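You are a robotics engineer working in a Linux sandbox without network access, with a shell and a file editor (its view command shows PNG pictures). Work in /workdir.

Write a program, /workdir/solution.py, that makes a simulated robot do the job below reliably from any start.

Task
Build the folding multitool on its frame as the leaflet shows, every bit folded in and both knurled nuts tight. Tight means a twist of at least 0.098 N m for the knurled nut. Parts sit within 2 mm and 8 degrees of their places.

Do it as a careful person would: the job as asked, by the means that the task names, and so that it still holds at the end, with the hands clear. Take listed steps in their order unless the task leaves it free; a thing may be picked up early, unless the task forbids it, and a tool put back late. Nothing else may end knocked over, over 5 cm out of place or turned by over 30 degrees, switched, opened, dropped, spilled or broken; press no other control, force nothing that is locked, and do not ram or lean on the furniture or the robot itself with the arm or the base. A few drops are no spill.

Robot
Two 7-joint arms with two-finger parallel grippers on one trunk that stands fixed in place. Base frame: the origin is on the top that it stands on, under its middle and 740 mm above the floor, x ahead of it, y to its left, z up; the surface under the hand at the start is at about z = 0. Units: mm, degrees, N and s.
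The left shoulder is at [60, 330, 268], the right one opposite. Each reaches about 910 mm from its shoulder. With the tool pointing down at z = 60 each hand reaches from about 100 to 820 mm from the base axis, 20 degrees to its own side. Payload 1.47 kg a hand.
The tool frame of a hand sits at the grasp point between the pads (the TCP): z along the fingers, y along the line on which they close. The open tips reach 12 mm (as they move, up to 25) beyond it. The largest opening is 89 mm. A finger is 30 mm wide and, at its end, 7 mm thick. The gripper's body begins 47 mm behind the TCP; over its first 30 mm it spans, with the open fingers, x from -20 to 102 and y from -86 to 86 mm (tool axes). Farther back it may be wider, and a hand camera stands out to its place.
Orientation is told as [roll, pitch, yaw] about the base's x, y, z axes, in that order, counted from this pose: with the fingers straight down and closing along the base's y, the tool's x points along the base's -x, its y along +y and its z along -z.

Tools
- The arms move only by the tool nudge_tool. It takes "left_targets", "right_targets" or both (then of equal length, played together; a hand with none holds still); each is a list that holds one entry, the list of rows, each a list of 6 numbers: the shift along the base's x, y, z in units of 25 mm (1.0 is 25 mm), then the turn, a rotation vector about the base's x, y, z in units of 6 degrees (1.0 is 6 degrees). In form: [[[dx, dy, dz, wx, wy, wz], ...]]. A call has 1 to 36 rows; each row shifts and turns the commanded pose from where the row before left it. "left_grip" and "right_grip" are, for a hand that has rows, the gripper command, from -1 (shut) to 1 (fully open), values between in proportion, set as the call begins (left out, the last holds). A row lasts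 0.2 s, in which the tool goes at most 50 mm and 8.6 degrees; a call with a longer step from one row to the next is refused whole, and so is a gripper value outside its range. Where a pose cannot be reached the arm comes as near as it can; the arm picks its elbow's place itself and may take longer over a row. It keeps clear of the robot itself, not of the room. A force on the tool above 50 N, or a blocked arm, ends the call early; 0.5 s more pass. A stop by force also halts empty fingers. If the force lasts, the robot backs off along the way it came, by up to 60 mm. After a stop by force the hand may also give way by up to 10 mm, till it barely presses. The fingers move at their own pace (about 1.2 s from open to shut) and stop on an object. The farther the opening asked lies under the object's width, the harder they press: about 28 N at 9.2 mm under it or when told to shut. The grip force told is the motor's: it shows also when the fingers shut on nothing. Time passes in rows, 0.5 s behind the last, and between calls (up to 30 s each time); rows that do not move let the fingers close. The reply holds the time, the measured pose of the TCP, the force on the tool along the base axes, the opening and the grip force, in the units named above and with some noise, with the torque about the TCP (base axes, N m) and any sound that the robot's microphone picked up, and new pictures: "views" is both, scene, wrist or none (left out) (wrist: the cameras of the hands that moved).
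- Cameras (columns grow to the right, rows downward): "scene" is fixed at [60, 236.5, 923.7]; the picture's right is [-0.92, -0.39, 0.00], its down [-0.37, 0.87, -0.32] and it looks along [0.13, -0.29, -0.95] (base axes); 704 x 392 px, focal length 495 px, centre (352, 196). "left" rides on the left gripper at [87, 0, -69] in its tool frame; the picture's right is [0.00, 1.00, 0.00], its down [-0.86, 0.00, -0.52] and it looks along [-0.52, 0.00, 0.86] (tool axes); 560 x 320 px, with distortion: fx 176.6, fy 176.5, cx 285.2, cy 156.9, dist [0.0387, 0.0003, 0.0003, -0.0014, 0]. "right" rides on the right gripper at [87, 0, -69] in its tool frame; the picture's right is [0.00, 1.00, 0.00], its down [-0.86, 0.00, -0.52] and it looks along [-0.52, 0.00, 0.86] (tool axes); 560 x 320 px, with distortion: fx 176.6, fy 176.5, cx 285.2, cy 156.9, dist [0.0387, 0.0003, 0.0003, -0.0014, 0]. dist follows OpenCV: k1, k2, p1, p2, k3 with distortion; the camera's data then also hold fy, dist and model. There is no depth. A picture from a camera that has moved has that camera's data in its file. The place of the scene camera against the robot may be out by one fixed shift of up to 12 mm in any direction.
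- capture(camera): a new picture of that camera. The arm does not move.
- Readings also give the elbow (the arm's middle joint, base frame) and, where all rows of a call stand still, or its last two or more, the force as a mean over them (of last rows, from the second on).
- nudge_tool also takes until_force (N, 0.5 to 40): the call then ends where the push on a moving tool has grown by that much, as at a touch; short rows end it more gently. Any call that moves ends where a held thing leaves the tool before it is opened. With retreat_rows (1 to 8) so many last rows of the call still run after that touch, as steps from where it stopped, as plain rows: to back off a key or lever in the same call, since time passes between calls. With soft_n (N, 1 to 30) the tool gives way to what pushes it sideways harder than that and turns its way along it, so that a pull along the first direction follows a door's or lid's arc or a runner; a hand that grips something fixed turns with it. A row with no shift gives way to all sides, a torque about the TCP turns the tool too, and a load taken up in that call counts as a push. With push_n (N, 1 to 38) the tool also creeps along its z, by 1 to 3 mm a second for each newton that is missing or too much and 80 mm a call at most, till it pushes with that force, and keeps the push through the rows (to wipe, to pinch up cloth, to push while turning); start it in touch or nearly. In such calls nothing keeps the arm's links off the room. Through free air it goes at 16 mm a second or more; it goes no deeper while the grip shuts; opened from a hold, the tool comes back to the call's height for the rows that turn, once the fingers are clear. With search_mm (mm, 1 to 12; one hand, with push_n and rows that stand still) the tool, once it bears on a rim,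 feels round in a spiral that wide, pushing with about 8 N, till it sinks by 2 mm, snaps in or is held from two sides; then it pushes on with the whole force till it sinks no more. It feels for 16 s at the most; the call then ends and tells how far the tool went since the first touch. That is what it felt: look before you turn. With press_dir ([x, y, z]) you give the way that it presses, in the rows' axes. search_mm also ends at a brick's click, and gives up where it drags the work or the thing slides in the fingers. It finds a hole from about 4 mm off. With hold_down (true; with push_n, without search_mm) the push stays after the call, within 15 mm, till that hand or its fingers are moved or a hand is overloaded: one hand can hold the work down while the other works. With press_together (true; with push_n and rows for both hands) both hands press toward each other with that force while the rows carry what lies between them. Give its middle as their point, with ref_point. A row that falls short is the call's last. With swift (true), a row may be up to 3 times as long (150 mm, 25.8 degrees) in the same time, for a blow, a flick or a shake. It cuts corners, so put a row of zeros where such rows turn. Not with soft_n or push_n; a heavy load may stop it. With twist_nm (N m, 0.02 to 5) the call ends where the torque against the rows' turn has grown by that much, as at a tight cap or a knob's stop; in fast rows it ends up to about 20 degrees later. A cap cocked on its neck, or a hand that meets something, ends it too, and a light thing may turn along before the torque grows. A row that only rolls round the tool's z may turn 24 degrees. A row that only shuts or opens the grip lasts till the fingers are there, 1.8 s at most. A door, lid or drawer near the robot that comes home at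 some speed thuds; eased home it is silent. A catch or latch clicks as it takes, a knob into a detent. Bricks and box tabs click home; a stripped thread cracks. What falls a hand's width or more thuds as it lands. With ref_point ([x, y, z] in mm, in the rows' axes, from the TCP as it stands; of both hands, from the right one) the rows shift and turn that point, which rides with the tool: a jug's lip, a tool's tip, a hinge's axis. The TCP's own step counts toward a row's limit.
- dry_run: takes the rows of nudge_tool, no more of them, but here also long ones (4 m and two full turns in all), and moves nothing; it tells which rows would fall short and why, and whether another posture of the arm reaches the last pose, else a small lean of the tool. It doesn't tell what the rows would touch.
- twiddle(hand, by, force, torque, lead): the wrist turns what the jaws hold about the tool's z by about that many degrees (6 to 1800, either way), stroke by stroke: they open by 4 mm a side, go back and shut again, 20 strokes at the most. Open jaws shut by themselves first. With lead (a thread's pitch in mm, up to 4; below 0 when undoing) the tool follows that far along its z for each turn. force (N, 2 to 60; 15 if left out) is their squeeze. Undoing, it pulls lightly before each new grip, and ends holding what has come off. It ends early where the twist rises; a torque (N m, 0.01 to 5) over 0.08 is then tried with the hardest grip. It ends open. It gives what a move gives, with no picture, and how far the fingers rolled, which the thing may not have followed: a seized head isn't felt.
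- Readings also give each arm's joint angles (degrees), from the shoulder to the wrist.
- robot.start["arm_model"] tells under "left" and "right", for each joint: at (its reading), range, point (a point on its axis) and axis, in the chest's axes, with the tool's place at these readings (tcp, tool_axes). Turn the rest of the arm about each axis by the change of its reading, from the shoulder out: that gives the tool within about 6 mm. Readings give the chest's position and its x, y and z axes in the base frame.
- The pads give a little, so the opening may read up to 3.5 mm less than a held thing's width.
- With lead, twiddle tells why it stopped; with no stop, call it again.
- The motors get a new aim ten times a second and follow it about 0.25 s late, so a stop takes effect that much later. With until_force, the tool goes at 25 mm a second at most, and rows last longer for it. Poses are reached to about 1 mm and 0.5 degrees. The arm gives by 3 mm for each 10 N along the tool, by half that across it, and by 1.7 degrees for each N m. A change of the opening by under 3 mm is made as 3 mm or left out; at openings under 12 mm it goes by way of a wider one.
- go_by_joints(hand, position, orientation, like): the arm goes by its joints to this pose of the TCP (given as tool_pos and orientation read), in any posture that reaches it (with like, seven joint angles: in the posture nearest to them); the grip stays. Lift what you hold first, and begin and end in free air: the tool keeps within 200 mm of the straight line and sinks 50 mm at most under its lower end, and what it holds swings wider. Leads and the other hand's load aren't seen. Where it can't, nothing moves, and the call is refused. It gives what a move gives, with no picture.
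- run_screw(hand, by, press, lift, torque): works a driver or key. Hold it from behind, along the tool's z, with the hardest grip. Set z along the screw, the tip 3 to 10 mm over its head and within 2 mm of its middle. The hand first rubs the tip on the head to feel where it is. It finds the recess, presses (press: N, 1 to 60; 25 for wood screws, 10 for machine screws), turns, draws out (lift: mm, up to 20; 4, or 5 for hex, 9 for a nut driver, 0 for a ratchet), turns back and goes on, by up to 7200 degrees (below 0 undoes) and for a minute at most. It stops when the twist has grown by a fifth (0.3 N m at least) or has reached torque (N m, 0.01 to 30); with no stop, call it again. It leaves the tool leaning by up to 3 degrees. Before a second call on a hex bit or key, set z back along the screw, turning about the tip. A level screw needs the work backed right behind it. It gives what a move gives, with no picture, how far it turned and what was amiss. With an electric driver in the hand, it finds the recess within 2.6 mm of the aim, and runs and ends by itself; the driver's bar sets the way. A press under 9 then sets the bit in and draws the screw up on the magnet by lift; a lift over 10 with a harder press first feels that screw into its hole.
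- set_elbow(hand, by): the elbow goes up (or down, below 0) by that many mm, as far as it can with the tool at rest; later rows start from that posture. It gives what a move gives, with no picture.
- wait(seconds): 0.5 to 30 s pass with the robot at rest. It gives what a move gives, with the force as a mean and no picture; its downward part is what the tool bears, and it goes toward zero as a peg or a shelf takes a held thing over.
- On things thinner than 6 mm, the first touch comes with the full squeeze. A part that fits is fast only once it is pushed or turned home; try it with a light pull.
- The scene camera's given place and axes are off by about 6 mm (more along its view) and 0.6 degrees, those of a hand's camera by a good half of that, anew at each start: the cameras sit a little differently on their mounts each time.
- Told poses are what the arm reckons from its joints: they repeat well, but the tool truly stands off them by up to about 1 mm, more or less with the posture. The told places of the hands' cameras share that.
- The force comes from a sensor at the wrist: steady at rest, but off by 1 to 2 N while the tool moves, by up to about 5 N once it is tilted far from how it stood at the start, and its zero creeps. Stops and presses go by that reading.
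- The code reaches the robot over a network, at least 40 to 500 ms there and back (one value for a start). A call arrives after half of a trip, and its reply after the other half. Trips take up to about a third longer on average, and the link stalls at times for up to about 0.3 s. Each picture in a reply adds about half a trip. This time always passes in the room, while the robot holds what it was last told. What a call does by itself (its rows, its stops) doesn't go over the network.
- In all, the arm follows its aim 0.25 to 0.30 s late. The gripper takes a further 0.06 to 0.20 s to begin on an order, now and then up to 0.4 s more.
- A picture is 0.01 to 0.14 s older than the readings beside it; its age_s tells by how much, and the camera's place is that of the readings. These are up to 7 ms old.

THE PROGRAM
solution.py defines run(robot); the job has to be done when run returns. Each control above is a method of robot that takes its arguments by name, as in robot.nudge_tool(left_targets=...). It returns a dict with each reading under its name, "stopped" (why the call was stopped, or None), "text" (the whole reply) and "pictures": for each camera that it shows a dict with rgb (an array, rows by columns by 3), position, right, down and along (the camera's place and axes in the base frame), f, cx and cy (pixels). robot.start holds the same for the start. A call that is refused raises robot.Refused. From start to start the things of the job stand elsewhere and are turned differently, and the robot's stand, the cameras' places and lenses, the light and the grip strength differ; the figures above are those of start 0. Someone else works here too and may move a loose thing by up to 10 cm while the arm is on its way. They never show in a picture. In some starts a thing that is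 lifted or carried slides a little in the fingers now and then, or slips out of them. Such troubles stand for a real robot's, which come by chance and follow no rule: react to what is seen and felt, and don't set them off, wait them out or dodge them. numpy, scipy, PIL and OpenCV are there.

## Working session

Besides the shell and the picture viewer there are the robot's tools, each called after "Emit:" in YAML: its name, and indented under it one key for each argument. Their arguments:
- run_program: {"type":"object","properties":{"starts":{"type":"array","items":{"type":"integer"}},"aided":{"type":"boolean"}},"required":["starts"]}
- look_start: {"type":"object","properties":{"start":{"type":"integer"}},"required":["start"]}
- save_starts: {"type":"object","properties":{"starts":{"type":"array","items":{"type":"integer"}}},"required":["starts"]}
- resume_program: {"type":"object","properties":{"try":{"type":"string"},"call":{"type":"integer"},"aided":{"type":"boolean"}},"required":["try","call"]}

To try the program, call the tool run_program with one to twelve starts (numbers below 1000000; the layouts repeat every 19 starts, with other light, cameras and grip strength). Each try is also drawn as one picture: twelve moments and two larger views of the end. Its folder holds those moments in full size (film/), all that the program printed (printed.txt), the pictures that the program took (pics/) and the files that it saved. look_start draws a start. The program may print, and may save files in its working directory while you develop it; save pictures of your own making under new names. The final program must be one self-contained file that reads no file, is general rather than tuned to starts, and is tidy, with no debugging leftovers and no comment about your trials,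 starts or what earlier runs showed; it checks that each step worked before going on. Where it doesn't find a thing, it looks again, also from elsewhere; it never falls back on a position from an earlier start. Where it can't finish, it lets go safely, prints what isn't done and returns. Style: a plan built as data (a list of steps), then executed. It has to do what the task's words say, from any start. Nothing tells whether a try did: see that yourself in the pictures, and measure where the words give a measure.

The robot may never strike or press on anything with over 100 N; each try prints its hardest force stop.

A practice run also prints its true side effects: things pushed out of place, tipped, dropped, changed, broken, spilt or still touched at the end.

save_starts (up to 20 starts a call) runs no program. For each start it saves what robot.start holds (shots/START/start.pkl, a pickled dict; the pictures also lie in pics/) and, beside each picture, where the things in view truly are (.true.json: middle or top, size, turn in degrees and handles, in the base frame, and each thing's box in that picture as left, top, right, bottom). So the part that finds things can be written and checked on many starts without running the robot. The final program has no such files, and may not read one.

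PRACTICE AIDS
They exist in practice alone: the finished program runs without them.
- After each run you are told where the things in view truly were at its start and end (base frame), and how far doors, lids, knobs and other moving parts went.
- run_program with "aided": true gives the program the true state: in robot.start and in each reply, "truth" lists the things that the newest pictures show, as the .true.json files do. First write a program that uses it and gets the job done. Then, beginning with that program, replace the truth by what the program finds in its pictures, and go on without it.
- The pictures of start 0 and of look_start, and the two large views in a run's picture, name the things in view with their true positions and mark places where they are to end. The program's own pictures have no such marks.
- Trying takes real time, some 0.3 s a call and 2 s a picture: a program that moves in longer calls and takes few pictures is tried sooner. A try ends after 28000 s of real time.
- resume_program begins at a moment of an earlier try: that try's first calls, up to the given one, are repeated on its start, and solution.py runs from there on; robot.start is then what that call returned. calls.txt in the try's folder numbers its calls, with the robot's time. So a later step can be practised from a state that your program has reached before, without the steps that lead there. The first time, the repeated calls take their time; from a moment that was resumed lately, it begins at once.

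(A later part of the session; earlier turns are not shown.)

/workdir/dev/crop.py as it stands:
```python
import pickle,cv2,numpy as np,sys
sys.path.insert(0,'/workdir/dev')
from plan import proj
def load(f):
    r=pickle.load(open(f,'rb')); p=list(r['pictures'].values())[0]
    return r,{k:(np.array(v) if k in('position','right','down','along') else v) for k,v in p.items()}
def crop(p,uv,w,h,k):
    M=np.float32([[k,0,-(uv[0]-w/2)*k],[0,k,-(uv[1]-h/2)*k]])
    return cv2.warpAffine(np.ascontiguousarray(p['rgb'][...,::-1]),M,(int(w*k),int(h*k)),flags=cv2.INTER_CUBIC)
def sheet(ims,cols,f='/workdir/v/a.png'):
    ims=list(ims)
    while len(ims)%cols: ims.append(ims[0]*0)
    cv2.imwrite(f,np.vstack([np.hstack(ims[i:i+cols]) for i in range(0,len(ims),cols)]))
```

```bash
cd /workdir; cat src/60_job.py src/70_plan.py
```

```text
# ---------------------------------------------------------------- the skills

LEFT, RIGHT = 1, -1
LAYER = 5.0
NUT_TWIST = 0.15  # N m, half as much again as is asked
THREAD_PITCH = 0.8

# Where a camera stands (x, y) and which way its hand is turned, to look over the table.
LOOKOUTS = {'right': [(290, 150, -90), (290, -50, -90), (290, -230, -90)], 'left': [(290, 100, 90), (290, 280, 90)]}
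SECOND_LOOKOUTS = {'right': [(350, -100, 90), (350, -330, 90), (230, 60, 0), (230, -130, 0)],
                   'left': [(350, 100, -90), (350, 330, -90), (230, 170, 0)]}
# Views of the holder that tell how a camera sits on its hand: turn, height, distance short of the holder.
CALIBRATION_VIEWS = [(0, CLEAR, -37), (0, CLEAR, 55), (0, 130, 90), (90, 130, 50), (90, CLEAR, 0), (180, 130, 90),
                     (180, CLEAR, 55), (180, CLEAR, -37)]

Grasp = namedtuple('Grasp', 'cost hand pose gap width clearance proper')


class Job:
    def __init__(self, robot):
        self.robot, self.bench = robot, Bench()
        self.hands = [Hand(robot, 'right'), Hand(robot, 'left')]
        self.active = None

    # ------------------------------------------------------------ getting about

    def route(self, hand, goal, gap):
        """A way to the goal that passes over everything and that the arm can follow, or None."""
        start, end = hand.aim.raised(CLEAR), goal.raised(CLEAR)
        hubs = [[lifted(place, end.origin[2])] for place in ((300, 0), (240, -hand.side * 130), (300, hand.side * 330))]
        for vias in ([], *hubs):
            way = [start, *(Pose(via, pose.spin, pose.lean) for via in vias for pose in (start, end)), end, goal]
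            if all(self.bench.admits(pose, gap) for pose in waypoints(way, 30, 15)[1:]) and hand.reaches(*way):
                return way
        return None

    def travel(self, hand, goal, gap=None):
        if self.active not in (None, hand):
            self.park(self.active)
        self.active = hand
        way = self.route(hand, goal, gap or hand.gap)
        if way is None:
            raise Trouble(f'the {hand.name} arm finds no way to {goal.origin.round()}')
        hand.move(*way, step=25 if hand.load else 40, gap=gap)

    def park(self, hand):
        rest = Pose((330, hand.side * 470, 170), hand.side * 135)
        hand.move(*self.route(hand, rest, hand.gap) or [hand.aim.raised(CLEAR), rest])
        hand.raise_elbow()
        self.active = None

    def withdraw(self):
        for hand in reversed(self.hands):
            self.park(hand)

    # ------------------------------------------------------------ looking

    def overlook(self, hand, x, y, yaw):
        self.travel(hand, hand.looking_at((x, y), yaw, 170), None if hand.load else WIDE_OPEN)
        return hand.look()

    def find_holder(self, hand):
        for x, y, yaw in [(290, y, hand.side * 90) for y in -hand.side * np.array([70, 170, -30, 270, -130])]:
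            view = self.overlook(hand, x, y, yaw)
            for _, frame in HOLDER.spot(view, lifted((x, y), HOLDER_TOP), 300)[:3]:
                frame = HOLDER.search([frame.turned(angle) for angle in range(-6, 7, 2)], disc(9, 1.5), [view])
                frame = HOLDER.fit(frame, [view], (0, 1, 2, 5))
                corners = view.project(frame.outer(lattice((-60, 60), (-20, 20))))
                if HOLDER.merit(frame, [view])[0] > 0.5 and view.shows(corners).all():
                    self.bench.holder = Frame.level(lifted(frame.origin, HOLDER_TOP), frame.yaw % 180)
                    return
        raise Trouble('the frame and its holder are not to be seen')

    def calibrate_camera(self, hand):
        holder, views = self.bench.holder, []
        for angle, z, back in CALIBRATION_VIEWS:
            yaw = holder.yaw + (0 if hand.side > 0 else 180) + hand.side * angle
            self.travel(hand, hand.looking_at(holder.origin, yaw, z, back), WIDE_OPEN)
            views.append(hand.look())
        mount, holder = calibrate(views, holder)
        if np.sort([HOLDER.merit(holder, [view])[0] for view in views])[1] < 0.45:
            raise Trouble(f'the views of the {hand.name} camera do not agree')
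        hand.mount, self.bench.holder = mount, holder

    def survey(self, lookouts, kinds):
        hands = sorted(self.hands, key=lambda hand: hand is not self.active)
        self.bench.take_stock([self.overlook(hand, *place) for hand in hands for place in lookouts[hand.name]], kinds)

    def get_bearings(self):
        """Find the holder, learn how the cameras sit and note where the parts lie."""
        views = []
        for hand in self.hands:
            hand.mount, hand.board_colour = np.zeros(6), None
            self.find_holder(hand)
            self.calibrate_camera(hand)
            views += [self.overlook(hand, *place) for place in LOOKOUTS[hand.name]]
        self.bench.take_stock(views, KINDS.values())

    def find(self, kind):
        """The loose thing to try next for a part of this kind, looking again and from elsewhere if none is known."""
        for lookouts, least in ((LOOKOUTS, 0.4), (SECOND_LOOKOUTS, 0.3), (None, 0.15)):
            things = [thing for thing in self.bench.likely(kind) if thing.score > least]
            if things:
                return min(things, key=lambda thing: apart(thing.frame.origin, self.bench.holder.origin))
            if lookouts:
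                self.survey(lookouts, [kind])
        raise Trouble(f'no {kind.name} is to be seen')

    def inspect(self, thing, grasp):
        """Measure a thing and its neighbours from above and from where the hand hovers to take it."""
        hand, place = grasp.hand, thing.frame.origin
        back = 20 if thing.shape.period else 0
        for angle, more in ((0, 0), (0, 30), (45, 0), (-45, 0), (90, 0), (-90, 0), (135, 0), (-135, 0), (180, 0)):
            above = hand.looking_at(place, grasp.pose.spin + angle, CLEAR, back + more)
            if self.bench.admits(above, grasp.gap) and self.route(hand, above, grasp.gap):
                break
        views = []
        for pose in (above, grasp.pose.raised(CLEAR)):
            self.travel(hand, pose, grasp.gap)
            views.append(hand.look())
        if not self.bench.measure(thing, views):
            self.bench.loose.remove(thing)
            raise Trouble(f'the {thing.kind.name} is not where it was seen')
        for kind in KINDS.values():
            for other in self.bench.likely(kind):
                if other is not thing and other.score < 1 and apart(other.frame.outer(other.shape.points), place).min() < 32:
                    self.bench.measure(other, views)

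    # ------------------------------------------------------------ picking up and laying down

    def grasps(self, thing, before):
        """All ways to take a thing from above, each with its cost. Near the robot the hand may lean away from it."""
        place, shape = thing.frame.origin, thing.shape
        obstacles = self.bench.obstacles(but=thing)
        obstacles = obstacles[apart(obstacles, place) < 140]
        column = min(COLUMNS, key=lambda column: apart(column, place))
        hinge = heading(bearing(place - column) + 90)
        leans = (0, 9, 16, 24) if apart(column, place) < 190 else (0,)
        yaws = [thing.frame.yaw + 180, thing.frame.yaw] if shape.period else self.bench.holder.yaw + np.arange(0, 360, 15)
        rises = (1.5,) if thing.kind.name == 'nut' else (-0.5, 1.2)
        for (x, width), yaw, offset, rise, spare, lean in product(thing.kind.holds, yaws, (0, -6, 6, -11, 11), rises, (11, 6), leans):
            foot, gap = thing.frame.outer([x, 0, -shape.thick]), width + spare
            pose = Pose(foot + rise * UP, yaw, lean * hinge)
            pose = pose.shifted(offset * pose.axes[:, 0])
            rise += max(0, self.bench.ground(foot) + 0.8 - pose.outer(hand_hull(gap))[:, 2].min())
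            pose = pose.shifted(UP * max(0, self.bench.ground(foot) + 0.8 - pose.outer(hand_hull(gap))[:, 2].min()))
            if not self.bench.admits(pose, gap):
                continue
            clearance = finger_clearance(pose.inner(obstacles), gap, width)
            proper = x == 0 and abs(pose.seeing(thing.frame).axes[0, 2]) < 0.06 and lean < 10
            cost = 2 * max(0, 4 - clearance) + 40 * (clearance < 0.8) + 15 * (x != 0) + abs(offset) / 3 + 12 / spare
            cost += rise + lean + 6 * (not proper) + 3 * (shape.period == 360 and yaw == thing.frame.yaw)
            for hand in self.hands:
                spin, distance = hand.spin_for(yaw, pose.origin), apart(pose.outer(285 * UP), ARM_FEET[hand.name])
                kept = before is not None and before.hand is hand and abs(before.pose.spin - spin) < 10
                if distance > 170:
                    strain = distance / 100 + abs(spin - hand.side * 90) / 60 + (hand is not self.active)
                    yield Grasp(cost + strain - 3 * kept, hand, Pose(pose.origin, spin, pose.lean), gap, width, clearance, proper)

    def choose_grasp(self, thing, before=None):
        refused = set()
        for grasp in sorted(self.grasps(thing, before), key=lambda grasp: grasp.cost):
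            posture = grasp.hand, round(grasp.pose.spin), round(grasp.pose.tilt)
            if posture not in refused and self.route(grasp.hand, grasp.pose, grasp.gap):
                return grasp
            refused.add(posture)
        self.bench.loose.remove(thing)
        raise Trouble(f'the {thing.kind.name} lies out of reach')

    def approach(self, kind):
        """Find a part and hover over it. Gives the thing and the way to take it."""
        thing = self.find(kind)
        grasp = self.choose_grasp(thing)
        for _ in range(3):
            self.inspect(thing, grasp)
            before, grasp = grasp, self.choose_grasp(thing, grasp)
            if grasp.hand is before.hand and abs(grasp.pose.spin - before.pose.spin) < 35:
                break
        return thing, grasp

    def take(self, thing, grasp):
        hand, pose = grasp.hand, grasp.pose
        top = thing.frame.outer(thing.shape.points)[:, 2].max()
        self.travel(hand, pose.shifted(pose.axes[:, 2] * (top + 8 - pose.origin[2])), grasp.gap)
        if hand.move(pose, step=2, touch=5):
            if hand.pose.origin[2] > pose.origin[2] + 1.5:
                raise Trouble(f'the fingers met something beside the {thing.kind.name}')
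            hand.move(hand.aim.shifted(0.9 * UP))
        hand.grip(0)
        if hand.gap < 2:
            raise Trouble(f'the fingers missed the {thing.kind.name}')
        seat = hand.pose.seeing(thing.frame)
        if grasp.proper:
            middle = seat.outer(-thing.shape.thick / 2 * UP) * [1, 0, 1]
            seat = Frame.level(middle + thing.shape.thick / 2 * UP, seat.yaw)
        hand.load = Thing(thing.kind, seat, shape=thing.shape)
        self.bench.remove(thing)
        hand.move(hand.aim.shifted(8 * UP), step=4)
        hand.move(hand.aim.raised(CLEAR), step=25)

    def pick(self, kind):
        """Take a part so that it sits right for fitting; one that does not is first laid down in the open."""
        for _ in range(5):
            thing, grasp = self.approach(kind)
            self.take(thing, grasp)
            if grasp.proper and abs(grasp.hand.gap - grasp.width) < 1.8:
                return grasp.hand
            self.lay_down(grasp.hand)
        raise Trouble(f'the {kind.name} does not sit right in the fingers')

    def let_go(self, hand):
        """Open the fingers a little above where they touched, since their tips reach out as they open."""
        hand.move(hand.aim.shifted(1.0 * UP))
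        hand.load = None
        hand.grip(hand.gap + 8)
        hand.move(hand.aim.shifted(6 * UP), step=3)
        hand.move(hand.aim.raised(CLEAR))

    def lay_down(self, hand):
        held, place = hand.load, self.bench.free_place()
        pose = Pose(place.origin, hand.spin_for(place.yaw + 90 - hand.side * 90, place.origin))
        middle = held.frame.outer([(held.shape.points[:, 0].min() + held.shape.points[:, 0].max()) / 2, 0, 0])
        pose = pose.shifted(place.origin - lifted(pose.outer(middle), BOARD_TOP))
        lowest = min(0, held.frame.outer(held.shape.points - held.shape.thick * UP)[:, 2].min())
        self.travel(hand, pose.shifted((6 - lowest) * UP))
        hand.move(pose, step=1.2, touch=3)
        lying = hand.pose.carrying(held.frame)
        self.bench.loose.append(Thing(held.kind, Frame.level(lifted(lying.origin, BOARD_TOP + held.shape.thick), lying.yaw), 2.0))
        self.let_go(hand)

    # ------------------------------------------------------------ fitting

    def sight_post(self, hand, side, yaw):
        """Look at a post from straight above. Gives its tip and the view."""
        for _ in range(2):
            self.travel(hand, hand.looking_at(self.bench.post(side), yaw))
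            view = hand.look()
            holder = HOLDER.search([self.bench.holder], disc(4, 0.8), [view])
            guess = Frame.level(self.bench.post(side) + holder.origin - self.bench.holder.origin, 0)
            post = POST.fit(POST.search([guess], disc(2, 0.4), [view]), [view], (0, 1))
            if HOLDER.merit(holder, [view])[0] > 0.35:
                if apart(holder.origin, self.bench.holder.origin) > 1.5:
                    self.bench.holder = holder
                return post.origin, view
            self.find_holder(hand)
        raise Trouble('the post is not where it was')

    def check_seat(self, hand, view):
        """See that the held part has not slid in the fingers."""
        held = hand.load
        expected = hand.pose.carrying(held.frame)
        turns = range(-9, 10, 3) if held.shape.period == 360 else [0]
        shifts = lattice(np.arange(-5, 5.1, 0.5), [0]).reshape(-1, 3) @ hand.pose.axes.T
        seen = held.shape.search([expected.turned(angle) for angle in turns], shifts, [view])
        seen = held.shape.fit(seen, [view], (0, 1, 5) if held.shape.period else (0, 1))
        if apart(seen.origin, expected.origin) > 1.5:
            raise Trouble(f'the {held.kind.name} has slid in the fingers')
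        if held.shape.period == 360:
            held.frame = held.frame.turned(expected.seeing(seen).yaw)
        return seen

    def line_up(self, hand, side):
        """Bring the held part over its post (side 0: over both). Gives the pose that has its foot level with the tip."""
        held = hand.load

        def hand_yaw(axis):
            if held.shape.period == 360:
                return axis + 90 + 90 * side - held.frame.yaw
            return axis + 90 - 90 * hand.side

        tips = []
        for post in [side] if side else [-hand.side, hand.side]:
            tip, view = self.sight_post(hand, post, hand_yaw(self.bench.holder.yaw))
            self.check_seat(hand, view)
            tips.append(tip)
        axis = self.bench.holder.yaw if side else bearing((tips[1] - tips[0]) * hand.side)
        pose = Pose((0, 0, 0), hand.spin_for(hand_yaw(axis), tips[0]))
        pose = pose.shifted(np.mean(tips, 0) - pose.outer(held.frame.outer(-held.shape.thick * UP)))
        self.travel(hand, pose.shifted(3.5 * UP))
        return pose

    def lower_onto_post(self, hand, side, depth, force):
        """Lower the held part till it is that far down the post, lining it up afresh if it lands on the tip."""
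        for _ in range(3):
            pose = self.line_up(hand, side)
            hand.move(pose.shifted(-6 * UP), step=1.0, touch=force)
            if hand.pose.origin[2] < pose.origin[2] - depth:
                return pose
            hand.move(hand.aim.shifted(5 * UP), step=2.5)
        raise Trouble(f'the {hand.load.kind.name} does not go onto the post')

    def thread(self, name, side, level):
        """Put a part on its post and slide it down to its level."""
        kind = KINDS[name]
        hand = self.pick(kind)
        pose = self.lower_onto_post(hand, side, 5, 5)
        seated = pose.shifted((HOLDER_TOP + level * LAYER - POST_TOP) * UP)
        for force in (6, 12):
            if not hand.move(seated.shifted(3 * UP), step=2, touch=force):
                hand.move(seated.shifted(-3 * UP), step=1, touch=force)
            if hand.pose.origin[2] < seated.origin[2] + 2.2:
                break
        else:
            raise Trouble(f'the {name} jams on the post')
        self.let_go(hand)
        self.bench.missing[kind] -= 1

    def twist_tight(self, hand):
        for _ in range(8):
            stopped = hand.read(self.robot.twiddle(hand=hand.name, by=720, force=15, torque=NUT_TWIST, lead=THREAD_PITCH))
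            if stopped:
                return 'torque' in stopped
        return False

    def screw_on(self, side):
        kind = KINDS['nut']
        hand = self.pick(kind)
        self.lower_onto_post(hand, side, 0.3, 4)
        hand.load = None
        tight = self.twist_tight(hand)
        hand.move(hand.aim.raised(CLEAR), step=10)
        self.bench.missing[kind] -= 1
        if not tight:
            raise Trouble('the nut does not come tight')

    # ------------------------------------------------------------ mending

    def recover(self, trouble):
        """Leave the working hand empty and clear of everything."""
        hand = self.active
        if hand is None:
            return
        if isinstance(trouble, Dropped) or hand.gap < 2:
            hand.load = None
        if not hand.load:
            hand.move(hand.aim.shifted(1.5 * UP))
            hand.grip(min(hand.gap + 8, WIDE_OPEN))
        hand.move(hand.aim.raised(CLEAR), step=10)
        if hand.load:
            self.lay_down(hand)


# ---------------------------------------------------------------- the plan

Step = namedtuple('Step', 'words skill arguments')
POSTS = {LEFT: 'left', RIGHT: 'right'}
LEAFLET = [('blue', LEFT), ('green', RIGHT), ('red', LEFT), ('purple', RIGHT), ('orange', LEFT)]  # from the frame up
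TRIES = 8


def make_plan():
    plan = [Step('clear the view', Job.withdraw, ()), Step('find the frame and the parts', Job.get_bearings, ())]
    for level, (colour, side) in enumerate(LEAFLET):
        plan.append(Step(f'put the {colour} bit on the {POSTS[side]} post', Job.thread, (f'{colour} bit', side, level)))
        plan.append(Step(f'put a spacer on the {POSTS[-side]} post', Job.thread, ('spacer', -side, level)))
    plan.append(Step('put the side plate on both posts', Job.thread, ('plate', 0, len(LEAFLET))))
    plan += [Step(f'screw a nut onto the {name} post', Job.screw_on, (side,)) for side, name in POSTS.items()]
    plan.append(Step('take the hands away', Job.withdraw, ()))
    return plan


def attempt(job, action, *arguments):
    """Do something; give the trouble that it met, if any."""
    try:
        action(job, *arguments)
    except (Trouble, job.robot.Refused) as trouble:
        return trouble
    return None


def carry_out(job, step):
    for _ in range(TRIES):
        trouble = attempt(job, step.skill, *step.arguments)
        if trouble is None:
            return True
        print(f'{step.words}: {trouble}')
        while trouble is not None:
            trouble = attempt(job, Job.recover, trouble)
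            trouble = trouble if isinstance(trouble, Dropped) else None
    return False


def run(robot):
    job, plan = Job(robot), make_plan()
    for index, step in enumerate(plan):
        if not carry_out(job, step):
            attempt(job, Job.withdraw)
            print('Not done: ' + '; '.join(step.words for step in plan[index:]))
            return
    print('The multitool is built and both nuts are tight.')
```

```bash
cd /workdir; cat dev/debug.py dev/lib.py dev/ed.py dev/build.sh dev/show.sh
```

```text
# ======================= practice-only tracing
import pickle, time, traceback
LOG = open('log.txt', 'w')
np.set_printoptions(precision=2, suppress=True, linewidth=200)
STATE = {'n': 0, 'reply': {}, 'truth': [], 'calls': 0}
def log(*a): print(*a, file=LOG, flush=True)
def hook(owner, name):
    def deco(f):
        old = getattr(owner, name) if not isinstance(owner, dict) else owner[name]
        new = lambda *a, **k: f(old, *a, **k)
        owner.__setitem__(name, new) if isinstance(owner, dict) else setattr(owner, name, new)
    return deco
def fr(f): return '%s y%.1f t%.1f' % (f.origin, f.yaw, f.tilt)
def true_near(name, p):
    c = [t for t in STATE['truth'] if name.split()[0] in t['name']]
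    if not c: return ''
    t = min(c, key=lambda t: apart(t['centre'], p)); return 'TRUE %s y%s t%s' % (t['centre'], t['yaw'], t['tilt'])
@hook(Hand, 'read')
def _(old, h, reply, aim=None):
    st = old(h, reply, aim); n = h.name; STATE['reply'] = reply
    snd = [x for x in reply.get('text', '').split('\n') if 'sound' in x or 'hear' in x or 'rolled' in x]
    log('   ', n[0], 't%.0f' % reply['t'], h.pose.origin.round(1), '%.1f' % h.pose.spin, h.pose.lean[:2].round(1), 'F', reply[n + '_wrist_force'], 'M', reply[n + '_moment'], 'g', h.gap, (st or '')[:90], *snd)
    return st
@hook(Hand, 'reaches')
def _(old, h, *poses):
    text = h.robot.dry_run(**{f'{h.name}_targets': [rows_along(waypoints([h.aim, *poses], 120.0, 45.0)) or [[0.0]*6]]})['text']
    ok = 'every row is in reach' in text
    if not ok: log('  NOREACH', h.name, len(poses), poses[-1].origin.round(), round(poses[-1].spin), text[:260].replace('\n', ' '))
    return ok
@hook(Hand, 'look')
def _(old, h):
    cap = h.robot.capture; got = {}
    class R:
        def capture(self, **k): got.update(cap(**k)); return got
    robot, h.robot = h.robot, R()
    try: v = old(h)
    finally: h.robot = robot
    STATE['n'] += 1; v.n = STATE['n']; STATE['truth'] = got.get('truth', [])
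    b = STATE['job'].bench
    pickle.dump(dict(picture=got['pictures'][h.name], told=(v.told.origin, v.told.axes), mount=h.mount, colour=h.board_colour, pose=(h.pose.origin, h.pose.spin, h.pose.lean), gap=h.gap, truth=STATE['truth'], hand=h.name,
                     holder=b.holder and (b.holder.origin, b.holder.yaw), load=h.load and (h.load.kind.name, h.load.frame.origin, h.load.frame.axes)), open('v%03d.pkl' % v.n, 'wb'))
    log('  view', v.n)
    return v
@hook(Job, '__init__')
def _(old, j, robot): STATE['job'] = j; old(j, robot)
@hook(Job, 'calibrate_camera')
def _(old, j, h): old(j, h); log('CAL', h.name, h.mount, fr(j.bench.holder))
@hook(Bench, 'take_stock')
def _(old, b, views, kinds):
    old(b, views, kinds); log('STOCK', [(t.kind.name[:4], round(float(t.score), 2), *map(int, t.frame.origin[:2])) for t in b.loose if t.kind in kinds])
@hook(Bench, 'measure')
def _(old, b, thing, views):
    ok = old(b, thing, views); log('MEAS', thing.kind.name, thing.kind.shapes.index(thing.shape), ok, '%.2f' % thing.score, fr(thing.frame), [v.n for v in views], true_near(thing.kind.name, thing.frame.origin)); return ok
@hook(Job, 'choose_grasp')
def _(old, j, *a):
    g = old(j, *a); log('GRASP', g.hand.name, g.pose.origin, '%.0f lean %.0f' % (g.pose.spin, g.pose.tilt), 'gap', g.gap, 'clear %.1f cost %.1f' % (g.clearance, g.cost), g.proper); return g
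@hook(Job, 'sight_post')
def _(old, j, h, side, yaw):
    p, v = old(j, h, side, yaw); log('POST', side, p, 'off', (p - j.bench.post(side))[:2], 'merit %.2f' % POST.merit(Frame.level(p, 0), [v])[0], v.n); return p, v
@hook(Job, 'lower_onto_post')
def _(old, j, h, *a):
    p = old(j, h, *a); log('ON', h.load.kind.name, 'miss', h.pose.origin - p.origin); return p
@hook(Job, 'let_go')
def _(old, j, h):
    log('LETGO', h.load.kind.name, 'foot %.1f' % h.pose.carrying(h.load.frame).outer(-h.load.shape.thick * UP)[2], 'F', STATE['reply'][h.name + '_wrist_force']); old(j, h)
@hook(Job, 'check_seat')
def _(old, j, h, v):
    e = h.pose.carrying(h.load.frame); f0 = h.load.frame
    try: s = old(j, h, v)
    except Trouble: log('SEAT slid', v.n); raise
    log('SEAT', h.load.kind.name, f0.origin, 'diff', h.pose.inner(s.origin) - f0.origin, 'yaw %.1f' % e.seeing(s).yaw, 'merit %.2f' % h.load.shape.merit(s, [v])[0], v.n); return s
@hook(globals(), 'attempt')
def _(old, job, action, *a):
    log('==', action.__name__, *a)
    t = old(job, action, *a)
    if t is not None: log('TROUBLE', t)
    return t
@hook(globals(), 'run')
def _(old, robot):
    try: old(robot)
    except Exception: log(traceback.format_exc()); print(traceback.format_exc()[-700:])
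import sys,glob,pickle,time,os
sys.path.insert(0,'/workdir/dev')
exec(''.join(open(f).read() for f in sorted(glob.glob('/workdir/src/*.py'))))
from crop import load,crop,sheet
np.set_printoptions(precision=2,suppress=True,linewidth=170)
def oldview(f,mount=np.zeros(6),bc=None):
    r,p=load(f); h=list(r['pictures'])[0]; s=r['state']
    A=Rotation.from_euler('xyz',s[h+'_orientation'],degrees=True).as_matrix()
    g=s[h+'_finger_gap']/2
    c=Frame(s[h+'_tool_pos'],A).outer([[-15,-g,-25.2],[-15,g,-25.2]])
    return View(p,camera_frame(p),mount,bc,c),r,h
def draw(v,items,c,w,h,k,gamma=1):
    uv=v.project(np.array(c,float)) if len(c)==3 else np.array(c,float)
    im=crop({'rgb':(255*(v.rgb/255)**gamma).astype('u1')},uv,w,h,k)
    for sh,fr in items:
        for q in v.project(sh.contour(fr,v)[0]):
            q=(q-uv+[w/2,h/2])*k
            if abs(q).max()<5000: cv2.circle(im,(int(q[0]*16),int(q[1]*16)),12,(255,0,255),-1,cv2.LINE_AA,4)
    return im
def V(d,n):
    if not os.path.isdir(d): d=glob.glob(f'/workdir/runs/{d}')[0]
    r=pickle.load(open(f'{d}/v{n:03d}.pkl','rb')); pose=Pose(*r['pose']); g=r['gap']/2
    v=View(r['picture'],Frame(*r['told']) if 'told' in r else camera_frame(r['picture']),r['mount'],r['colour'],pose.outer([[-15,-g,0],[-15,g,0]])); v.pose=pose; v.r=r; v.n=n
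    v.holder=r['holder'] and Frame.level(*r['holder'])
    v.load=r['load'] and Thing(KINDS[r['load'][0]],Frame(*r['load'][1:]))
    return v
def full(v): return np.ascontiguousarray(v.rgb[...,::-1].astype('u1'))
def sub(f,*pairs):
    s=open(f).read()
    for a,b in zip(pairs[::2],pairs[1::2]):
        assert s.count(a)==1,(f,a,s.count(a))
        s=s.replace(a,b)
    open(f,'w').write(s)
def between(f,a,b,new):
    s=open(f).read(); i=s.index(a); j=s.index(b,i) if b else len(s)
    open(f,'w').write(s[:i]+new+s[j:])
#!/bin/bash
cd /workdir; cat src/*.py > /tmp/sol.py
for f in "$@"; do cat dev/$f.py >> /tmp/sol.py; done
python3 -m py_compile /tmp/sol.py && cp /tmp/sol.py solution.py; python3 -m pyflakes /tmp/sol.py 2>/dev/null | grep -v "redefinition"
#!/bin/bash
grep -vE "^    [lr] t|  view|NOREACH" /workdir/runs/$1/log.txt | cut -c1-${2:-170}
```

```bash
cd /workdir; grep -n "screw_on" runs/018_start3/log.txt | head; awk '/== screw_on/{c++} c>=1' runs/018_start3/log.txt | cut -c1-220 | head -70
```

```text
569:== screw_on 1
613:== screw_on 1
644:== screw_on 1
682:== screw_on 1
720:== screw_on 1
758:== screw_on 1
796:== screw_on 1
834:== screw_on 1
== screw_on 1
  NOREACH left 3 [216.  86.  10.] 165 left hand would fall short: row 4, 5 (row 4: the arm would meet the other arm; short by 31.0 mm and 2.0 degrees; no clear posture reaches the last pose from here; it does with the to
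  NOREACH left 5 [216.  86.  10.] 165 left hand would fall short: row 3, 4, 5, 6, 7, 8 (row 3: the arm would meet the other arm; short by 6.0 mm and 0.0 degrees; no clear posture reaches the last pose from here; it does 
  NOREACH left 5 [216.  86.  10.] 165 left hand would fall short: row 4, 5, 6, 7, 8, 9, 10 (row 4: the arm would meet the other arm; short by 61.0 mm and 0.0 degrees; no clear posture reaches the last pose from here; it 
  NOREACH left 5 [216.  86.  10.] 165 left hand would fall short: row 6, 7 (row 6: the arm would meet the other arm; short by 31.0 mm and 0.0 degrees; no clear posture reaches the last pose from here; it does with the to
  NOREACH left 3 [216.  86.  10.] 180 left hand would fall short: row 4, 5 (row 4: the arm would meet the other arm; short by 45.0 mm and 5.0 degrees; no clear posture reaches the last pose from here; it does with the to
  NOREACH left 5 [216.  86.  10.] 180 left hand would fall short: row 3, 4, 5, 6, 7, 8, 9 (row 3: the arm would meet the other arm; short by 6.0 mm and 0.0 degrees; no clear posture reaches the last pose from here; it do
  NOREACH left 5 [216.  86.  10.] 180 left hand would fall short: row 4, 5, 6, 7, 8, 9, 10, 11 (row 4: the arm would meet the other arm; short by 61.0 mm and 0.0 degrees; no clear posture reaches the last pose from here;
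  NOREACH left 5 [216.  86.  10.] 180 left hand would fall short: row 7, 8 (row 7: the arm would meet the other arm; short by 31.0 mm and 0.0 degrees; no clear posture reaches the last pose from here; it does with the to
  NOREACH left 3 [216.  86.  10.] 0 left hand would fall short: row 4, 5 (row 4: the arm would meet the other arm; short by 31.0 mm and 10.0 degrees; no clear posture reaches the last pose from here; it does with the too
  NOREACH left 5 [216.  86.  10.] 0 left hand would fall short: row 3, 4, 5, 6, 7, 8, 9, 10 (row 3: the arm would meet the other arm; short by 6.0 mm and 0.0 degrees; no clear posture reaches the last pose from here; it 
  NOREACH left 5 [216.  86.  10.] 0 left hand would fall short: row 4, 5, 6, 7, 8, 9, 10, 11, 12 (row 4: the arm would meet the other arm; short by 61.0 mm and 0.0 degrees; no clear posture reaches the last pose from her
  NOREACH left 5 [216.  86.  10.] 0 left hand would fall short: row 8, 9 (row 8: the arm would meet the other arm; short by 31.0 mm and 0.0 degrees; no clear posture reaches the last pose from here; it does with the tool
  NOREACH left 3 [216.  86.  10.] -15 left hand would fall short: row 4, 5 (row 4: the arm would meet the other arm; short by 31.0 mm and 11.0 degrees; no clear posture reaches the last pose from here; it does with the t
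  NOREACH left 5 [216.  86.  10.] -15 left hand would fall short: row 3, 4, 5, 6, 7, 8, 9, 10, 11 (row 3: the arm would meet the other arm; short by 6.0 mm and 0.0 degrees; no clear posture reaches the last pose from her
  NOREACH left 5 [216.  86.  10.] -15 left hand would fall short: row 4, 5, 6, 7, 8, 9, 10, 11, 12, 13 (row 4: the arm would meet the other arm; short by 61.0 mm and 0.0 degrees; no clear posture reaches the last pose fr
  NOREACH left 5 [216.  86.  10.] -15 left hand would fall short: row 9, 10 (row 9: the arm would meet the other arm; short by 32.0 mm and 0.0 degrees; no clear posture reaches the last pose from here; it does with the t
GRASP right [215.77  85.51   9.8 ] -15 lean 0 gap 27 clear 4.1 cost 12.1 True
    r t632 [299.4  63.   76.5] -15.0 [-0.1  0.1] F [-0.6, -0.5, 0.8] M [0.06, -0.09, 0.01] g 27.3 
  view 79
    r t634 [215.2  85.4  76.3] -15.1 [-0.1  0.1] F [0.2, -0.6, 0.8] M [0.08, 0.03, 0.01] g 27.3 
  view 80
MEAS nut 0 True 1.74 [217.79  85.63  19.5 ] y0.0 t0.0 [79, 80] TRUE [218.0, 86.0, 14.0] y39.0 t0
GRASP right [212.    87.18  10.5 ] -15 lean 0 gap 27 clear 8.1 cost 7.3 True
    r t636 [212.   87.9  27.6] -15.1 [-0.1  0.1] F [-0.1, -0.8, 0.9] M [0.11, -0.03, 0.02] g 27.3 
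    r t638 [212.1  86.8  10.6] -15.1 [-0.1  0.1] F [-0.2, -0.6, 0.8] M [0.08, -0.03, 0.01] g 27.3 
    r t639 [211.5  87.7  10.5] -15.1 [-0.1  0.1] F [0.1, -0.7, 0.8] M [0.1, 0.02, 0.01] g 15.5 
    r t640 [211.7  87.6  18.4] -15.1 [-0.1  0.1] F [-0.3, -0.7, 0.6] M [0.1, -0.05, 0.01] g 15.5 
    r t642 [211.7  87.6  76.1] -15.1 [-0.1  0.1] F [-0.2, -0.7, 0.6] M [0.1, -0.03, 0.01] g 15.5 
    r t645 [259.9  -5.5  76.1] -89.9 [ 0.1 -0.1] F [-0.4, -0.8, 0.6] M [0.11, -0.06, 0.01] g 15.5 
  view 81
POST 1 [259.86  81.98  65.  ] off [0.12 0.51] merit 0.93 81
SEAT nut [6.55 0.   9.01] diff [1.06 0.37 0.  ] yaw 0.0 merit 0.47 81
    r t647 [260.   88.3  69.8] -89.9 [ 0.1 -0.1] F [-0.4, -0.4, 0.8] M [0.05, -0.06, 0.02] g 15.5 
    r t649 [259.9  88.5  65. ] -89.9 [ 0.1 -0.1] F [-0.2, -0.8, 1.7] M [0.1, 0.0, 0.01] g 15.5 stopped in row 9 (right hand): the force on the tool changed by as much as was asked; the 
ON nut miss [ 0.08  0.01 -1.49]
    r t695 [257.2  83.5  68.1] -270.9 [-0.4 -0.7] F [-0.8, -0.6, 0.8] M [0.05, -0.03, 0.01] g 23.1  fingers rolled: 720.0
    r t711 [257.4  83.3  65.1] -91.0 [ 0.1 -1. ] F [-0.2, -0.4, 0.6] M [0.04, -0.03, 0.01] g 0.0 the grip shut on nothing fingers rolled: 0.0
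    r t712 [257.4  83.5  75.4] -91.0 [ 0.2 -1. ] F [0.0, -0.5, 0.6] M [0.05, -0.01, 0.01] g 0.0 
TROUBLE the nut does not come tight
== recover the nut does not come tight
    r t713 [257.2  82.9  77.6] -91.0 [ 0.1 -1. ] F [0.0, -0.2, 0.5] M [0.03, 0.01, 0.01] g 0.0 
    r t715 [257.2  82.9  77.5] -91.0 [ 0.1 -1. ] F [0.0, -0.3, 0.7] M [0.04, 0.02, 0.0] g 8.0 
    r t715 [257.2  82.9  77.5] -91.0 [ 0.1 -1. ] F [0.0, -0.4, 0.5] M [0.04, 0.01, 0.01] g 8.0 
== screw_on 1
GRASP right [118.61 -80.79   6.  ] -90 lean 0 gap 27 clear 10.1 cost 5.2 True
  NOREACH right 3 [ 119. -168.   76.] -90 right hand would fall short: row 3 (row 3: the arm would meet the robot's body; short by 12.0 mm and 0.0 degrees; another posture of the arm reaches the last pose)
  NOREACH right 5 [ 119. -168.   76.] -90 right hand would fall short: row 5 (row 5: the arm would meet the robot's body; short by 8.0 mm and 0.0 degrees; another posture of the arm reaches the last pose)
  NOREACH right 5 [ 119. -168.   76.] -90 right hand would fall short: row 5 (row 5: the arm would meet the robot's body; short by 12.0 mm and 0.0 degrees; another posture of the arm reaches the last pose)
  NOREACH right 5 [ 119. -168.   76.] -90 right hand would fall short: row 7, 8 (row 7: the arm would meet the robot's body; short by 71.0 mm and 0.0 degrees; another posture of the arm reaches the last pose)
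    r t719 [ 118.6 -137.7   75.7] -89.9 [0.1 0. ] F [0.2, -0.4, 0.7] M [0.05, 0.04, 0.02] g 26.9 
  view 82
    r t721 [118.3 -80.7  75.4] -90.0 [-0.1  0.1] F [0.1, -0.6, 1.0] M [0.07, 0.01, 0.01] g 26.9 
  view 83
MEAS nut 0 True 1.84 [114.68 -81.01  10.5 ] y0.0 t0.0 [82, 83] TRUE [115.0, -81.0, 5.0] y18.0 t0
GRASP right [114.68 -81.01   1.5 ] -90 lean 0 gap 27 clear 14.0 cost 2.1 True
    r t724 [114.3 -81.7  18.5] -89.9 [-0.   0.1] F [-0.1, -0.3, 1.0] M [0.03, -0.02, 0.01] g 26.9 
    r t726 [114.6 -81.    1.4] -90.0 [-0.   0.1] F [-0.1, -0.4, 0.9] M [0.05, -0.01, 0.01] g 26.9 
    r t728 [114.6 -81.1   1.3] -90.0 [-0.   0.1] F [0.2, -0.3, 0.9] M [0.05, 0.03, 0.01] g 15.1 
    r t729 [114.3 -81.4   9.4] -89.9 [-0.   0.1] F [0.0, -0.3, 0.4] M [0.04, 0.0, 0.01] g 15.1 
    r t730 [114.6 -82.   76.4] -90.0 [-0.   0.1] F [-0.1, -0.6, 0.5] M [0.08, -0.02, 0.0] g 15.1 
    r t732 [259.5  -5.5  75.6] -90.0 [ 0.  -0.1] F [0.0, -0.5, 0.7] M [0.07, 0.0, 0.01] g 15.1 
  view 84
POST 1 [258.69  83.31  65.  ] off [-1.05  1.84] merit 0.02 84
SEAT nut [-0.09  0.    9.2 ] diff [ 0.72  0.32 -0.  ] yaw 0.0 merit 0.49 84
    r t735 [258.5  82.8  69.8] -90.0 [ 0.  -0.1] F [0.0, -0.6, 0.9] M [0.07, 0.0, 0.01] g 15.1 
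    r t737 [258.5  82.9  60. ] -90.0 [0. 0.] F [0.1, -0.3, 0.7] M [0.04, 0.02, 0.01] g 15.1 
ON nut miss [-0.19 -0.32 -6.3 ]
    r t760 [258.   84.   57.2] -90.5 [-0.1  0.1] F [0.0, -0.9, 1.0] M [0.13, 0.01, 0.01] g 0.0 the grip shut on nothing fingers rolled: 180.0
    r t761 [257.5  83.2  75.8] -90.5 [-0.1  0.1] F [0.1, -0.5, 0.5] M [0.06, 0.02, 0.0] g 0.0 
```

```bash
cd /workdir; dev/show.sh 018_start3 200 | head -120; grep -n "50 N" runs/018_start7/log.txt | cut -c1-200
```

```text
== withdraw
== get_bearings
CAL right [-2.31 -3.49  3.37 -0.06  0.12 -0.  ] [259.97  44.65  29.  ] y90.1 t0.0
CAL left [ 0.72  2.34 -5.08 -0.42  0.12  0.33] [259.72  44.47  29.  ] y90.0 t0.0
STOCK [('blue', 0.93, 305, 289), ('gree', 0.71, 249, 191), ('red ', 0.87, 192, 289), ('purp', 0.86, 360, 191), ('oran', 0.78, 249, 293), ('spac', 0.83, 194, -111), ('spac', 0.82, 194, -64), ('spac', 0
== thread blue bit 1 0
GRASP left [305.19 289.86  14.5 ] 90 lean 0 gap 25 clear 27.5 cost 3.1 True
MEAS blue bit 0 True 1.80 [305.09 289.44  26.  ] y-89.9 t0.0 [24, 25] TRUE [305.0, 263.0, 24.0] y-90.0 t0
GRASP left [305.09 289.44  20.5 ] 90 lean 0 gap 25 clear 28.3 cost 0.1 True
POST 1 [260.04  81.59  65.  ] off [0.3  0.12] merit 0.95 26
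SEAT blue bit [-0.1  0.   5.7] diff [0.38 0.08 0.  ] yaw -0.5 merit 0.65 26
ON blue bit miss [-0.28 -0.75 -5.1 ]
LETGO blue bit foot 29.6 F [-0.3, 0.4, 0.6]
== thread spacer -1 0
GRASP right [243.51 -67.56  14.5 ] -90 lean 0 gap 23 clear 22.7 cost 4.8 True
MEAS spacer 0 True 1.77 [242.97 -65.2   26.  ] y0.0 t0.0 [27, 28] TRUE [243.0, -65.0, 24.0] y-90.0 t0
GRASP right [242.97 -65.2   20.5 ] -90 lean 0 gap 23 clear 23.4 cost 0.8 True
POST -1 [260.21   7.37  65.  ] off [ 0.5 -0.1] merit 0.88 29
SEAT spacer [-0.68  0.    5.4 ] diff [ 1.14  0.41 -0.  ] yaw -0.0 merit 0.58 29
ON spacer miss [ 0.24  0.5  -6.3 ]
LETGO spacer foot 28.7 F [-1.7, -3.4, 7.9]
== thread green bit -1 1
GRASP left [249.77 191.51  14.5 ] 90 lean 0 gap 25 clear 31.9 cost 3.9 True
MEAS green bit 0 True 1.72 [250.37 189.4   26.  ] y-89.9 t0.0 [30, 31] TRUE [250.0, 163.0, 24.0] y-90.0 t0
GRASP left [250.37 189.4   20.5 ] 90 lean 0 gap 25 clear 33.2 cost -0.0 True
POST -1 [260.37   7.81  65.  ] off [0.66 0.34] merit 0.83 32
SEAT green bit [0.44 0.   5.  ] diff [0.11 0.03 0.  ] yaw -0.6 merit 0.62 32
ON green bit miss [ 0.08  0.01 -6.4 ]
LETGO green bit foot 34.1 F [-0.5, 0.4, 1.7]
== thread spacer 1 1
GRASP right [194.61 -64.79  14.5 ] -90 lean 0 gap 23 clear 24.9 cost 4.6 True
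MEAS spacer 0 True 1.80 [194.9  -65.28  26.  ] y0.0 t0.0 [33, 34] TRUE [195.0, -65.0, 24.0] y-90.0 t0
GRASP right [194.9  -65.28  20.5 ] -90 lean 0 gap 23 clear 24.6 cost 0.6 True
POST 1 [259.05  81.58  65.  ] off [-0.69  0.11] merit 0.84 35
SEAT spacer [0.02 0.   5.3 ] diff [ 1.04  0.55 -0.  ] yaw -0.0 merit 0.61 35
POST 1 [258.75  81.89  65.  ] off [-0.99  0.42] merit 0.80 36
SEAT spacer [0.02 0.   5.3 ] diff [1.21 0.38 0.  ] yaw 0.0 merit 0.59 36
ON spacer miss [ 0.41  0.29 -5.7 ]
LETGO spacer foot 34.3 F [-0.8, -0.1, 1.0]
== thread red bit 1 2
GRASP left [192.69 289.86  14.5 ] 90 lean 9 gap 25 clear 19.4 cost 12.4 True
MEAS red bit 0 True 1.80 [195.11 289.82  26.  ] y-90.2 t0.0 [37, 38] TRUE [195.0, 263.0, 24.0] y-90.0 t0
GRASP left [195.11 289.82  20.5 ] 90 lean 9 gap 25 clear 27.2 cost 8.4 True
POST 1 [259.67  82.02  65.  ] off [-0.07  0.55] merit 0.89 39
SEAT red bit [0.62 0.   6.21] diff [1.26 0.37 0.  ] yaw 1.3 merit 0.67 39
ON red bit miss [ 0.23 -0.4  -6.39]
LETGO red bit foot 38.8 F [0.0, 0.3, 1.3]
== thread spacer -1 2
GRASP right [ 242.61 -111.29   14.5 ] -90 lean 0 gap 23 clear 23.0 cost 4.4 True
MEAS spacer 0 True 1.82 [ 242.69 -110.25   26.  ] y0.0 t0.0 [40, 41] TRUE [243.0, -110.0, 24.0] y-90.0 t0
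GRASP right [ 242.69 -110.25   20.5 ] -90 lean 0 gap 23 clear 23.1 cost 0.4 True
POST -1 [259.73   8.28  65.  ] off [0.02 0.81] merit 0.83 42
SEAT spacer [-0.89  0.    5.2 ] diff [ 1.41  0.47 -0.  ] yaw -0.0 merit 0.61 42
ON spacer miss [ 0.07 -0.24 -5.4 ]
LETGO spacer foot 39.1 F [-0.3, -0.1, 0.9]
== thread purple bit -1 3
GRASP left [360.77 191.51  14.5 ] 90 lean 0 gap 25 clear 32.1 cost 4.9 True
MEAS purple bit 0 True 1.86 [359.87 189.31  27.  ] y-90.4 t30.0 [43, 44] TRUE [360.0, 163.0, 24.0] y-90.0 t0
GRASP left [359.89 191.81  22.17] 90 lean 0 gap 25 clear 31.5 cost 6.9 False
LETGO purple bit foot 11.0 F [-0.1, 0.4, 0.7]
GRASP left [349.57  63.31   9.8 ] 90 lean 0 gap 25 clear 34.5 cost 5.8 True
MEAS purple bit 0 True 1.81 [349.88  63.56  14.  ] y-89.9 t0.0 [45, 46] TRUE [350.0, 38.0, 12.0] y-90.0 t0
GRASP left [349.88  63.56   9.8 ] 90 lean 0 gap 25 clear 34.7 cost 2.8 True
POST -1 [260.09   7.98  65.  ] off [0.38 0.51] merit 0.84 47
SEAT purple bit [-0.24  0.    4.  ] diff [ 0.66 -0.08  0.  ] yaw -1.9 merit 0.60 47
ON purple bit miss [ 0.71  0.36 -6.  ]
LETGO purple bit foot 44.0 F [-0.5, 0.5, 1.7]
== thread spacer 1 3
GRASP right [ 194.61 -111.29   14.5 ] -90 lean 0 gap 23 clear 24.0 cost 4.2 True
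MEAS spacer 0 True 1.80 [ 195.06 -110.33   26.  ] y0.0 t0.0 [48, 49] TRUE [195.0, -110.0, 24.0] y-90.0 t0
GRASP right [ 195.06 -110.33   20.5 ] -90 lean 0 gap 23 clear 24.1 cost 0.2 True
POST 1 [259.3   81.97  65.  ] off [-0.44  0.5 ] merit 0.91 50
SEAT spacer [-0.51  0.    5.4 ] diff [1.28 0.28 0.  ] yaw -0.0 merit 0.62 50
ON spacer miss [ 0.2  -0.42 -6.6 ]
LETGO spacer foot 44.1 F [0.0, -0.3, 1.3]
== thread orange bit 1 4
GRASP left [249.77 293.51  14.5 ] 90 lean 0 gap 25 clear 27.5 cost 3.5 True
MEAS orange bit 0 True 1.81 [249.89 289.79  26.  ] y-89.3 t0.0 [51, 52] TRUE [250.0, 263.0, 24.0] y-90.0 t0
GRASP left [249.89 289.79  20.5 ] 91 lean 0 gap 25 clear 28.5 cost -0.5 True
POST 1 [259.55  81.13  65.  ] off [-0.19 -0.34] merit 0.90 53
SEAT slid 53
TROUBLE the orange bit has slid in the fingers
== recover the orange bit has slid in the fingers
LETGO orange bit foot 10.4 F [-0.1, 0.1, 0.2]
== thread orange bit 1 4
GRASP left [349.87  66.52   9.8 ] 90 lean 0 gap 25 clear 34.6 cost 5.8 True
MEAS orange bit 0 True 1.69 [349.97  66.58  14.  ] y-91.3 t0.0 [54, 55] TRUE [350.0, 40.0, 12.0] y-91.0 t0
GRASP left [349.97  66.58   9.8 ] 89 lean 0 gap 25 clear 35.1 cost 2.8 True
POST 1 [259.23  81.3   65.  ] off [-0.51 -0.17] merit 0.91 56
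SEAT orange bit [0.02 0.   3.7 ] diff [ 1.25 -0.47  0.  ] yaw -0.5 merit 0.66 56
ON orange bit miss [ 0.07  0.47 -6.5 ]
LETGO orange bit foot 49.4 F [-0.1, 0.5, 1.5]
== thread spacer -1 4
GRASP right [ 194.61 -156.29   14.5 ] -90 lean 0 gap 23 clear 26.5 cost 3.8 True
MEAS spacer 0 True 1.74 [ 194.9  -155.29   26.  ] y0.0 t0.0 [57, 58] TRUE [195.0, -155.0, 24.0] y-90.0 t0
GRASP right [ 194.9  -155.29   20.5 ] -90 lean 0 gap 23 clear 25.5 cost -0.2 True
POST -1 [259.6    8.07  65.  ] off [-0.11  0.6 ] merit 0.79 59
SEAT slid 59
TROUBLE the spacer has slid in the fingers
== recover the spacer has slid in the fingers
LETGO spacer foot 9.8 F [-0.4, -0.5, 0.3]
== thread spacer -1 4
GRASP right [349.03  45.31   9.8 ] -90 lean 0 gap 23 clear 34.9 cost 6.6 True
MEAS spacer 0 True 1.72 [349.05  45.02  14.  ] y0.0 t0.0 [60, 61] TRUE [349.0, 45.0, 12.0] y-90.0 t0
GRASP right [349.05  45.02   9.8 ] -90 lean 0 gap 23 clear 34.9 cost 3.6 True
POST -1 [259.56   8.2   65.  ] off [-0.15  0.73] merit 0.81 62
SEAT slid 62
TROUBLE the spacer has slid in the fingers
== recover the spacer has slid in the fingers
LETGO spacer foot 8.8 F [-0.6, -0.1, 1.0]
== thread spacer -1 4
GRASP right [350.5   44.22   9.8 ] -90 lean 0 gap 23 clear 36.3 cost 6.6 True
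MEAS spacer 0 True 1.70 [350.14  43.98  14.  ] y0.0 t0.0 [63, 64] TRUE [351.0, 44.0, 12.0] y-90.0 t0
GRASP right [350.14  43.98   9.8 ] -90 lean 0 gap 23 clear 36.0 cost 3.6 True
POST -1 [259.92   8.41  65.  ] off [0.21 0.94] merit 0.81 65
SEAT spacer [-0.52  0.    4.7 ] diff [1.28 0.29 0.  ] yaw 0.0 merit 0.57 65
POST -1 [259.63   8.5   65.  ] off [-0.08  1.03] merit 0.79 66
SEAT spacer [-0.52  0.    4.7 ] diff [1.25 0.31 0.  ] yaw 0.0 merit 0.58 66
ON spacer miss [ 0.31 -0.3  -5.8 ]
LETGO spacer foot 49.3 F [-0.4, -1.9, 2.0]
83:    l t148 [350.4 -33.9   9.9] 90.0 [-0.1  0. ] F [0.3, -0.4, 1.2] M [0.03, 0.02, -0.01] g 13.6 stopped in row 7 (left hand): the force on the tool passed its limit at 50 N (the readings
85:    l t149 [350.1 -33.4   9.6] 90.1 [-0.   0.1] F [0.3, -0.4, -0.2] M [0.06, 0.03, 0.01] g 13.6 stopped in row 2 (left hand): the force on the tool passed its limit at 50 N (the readings
86:TROUBLE the left arm was stopped: stopped in row 2 (left hand): the force on the tool passed its limit at 50 N (the readings are from after the stop); the commanded pose is now the measured one
```

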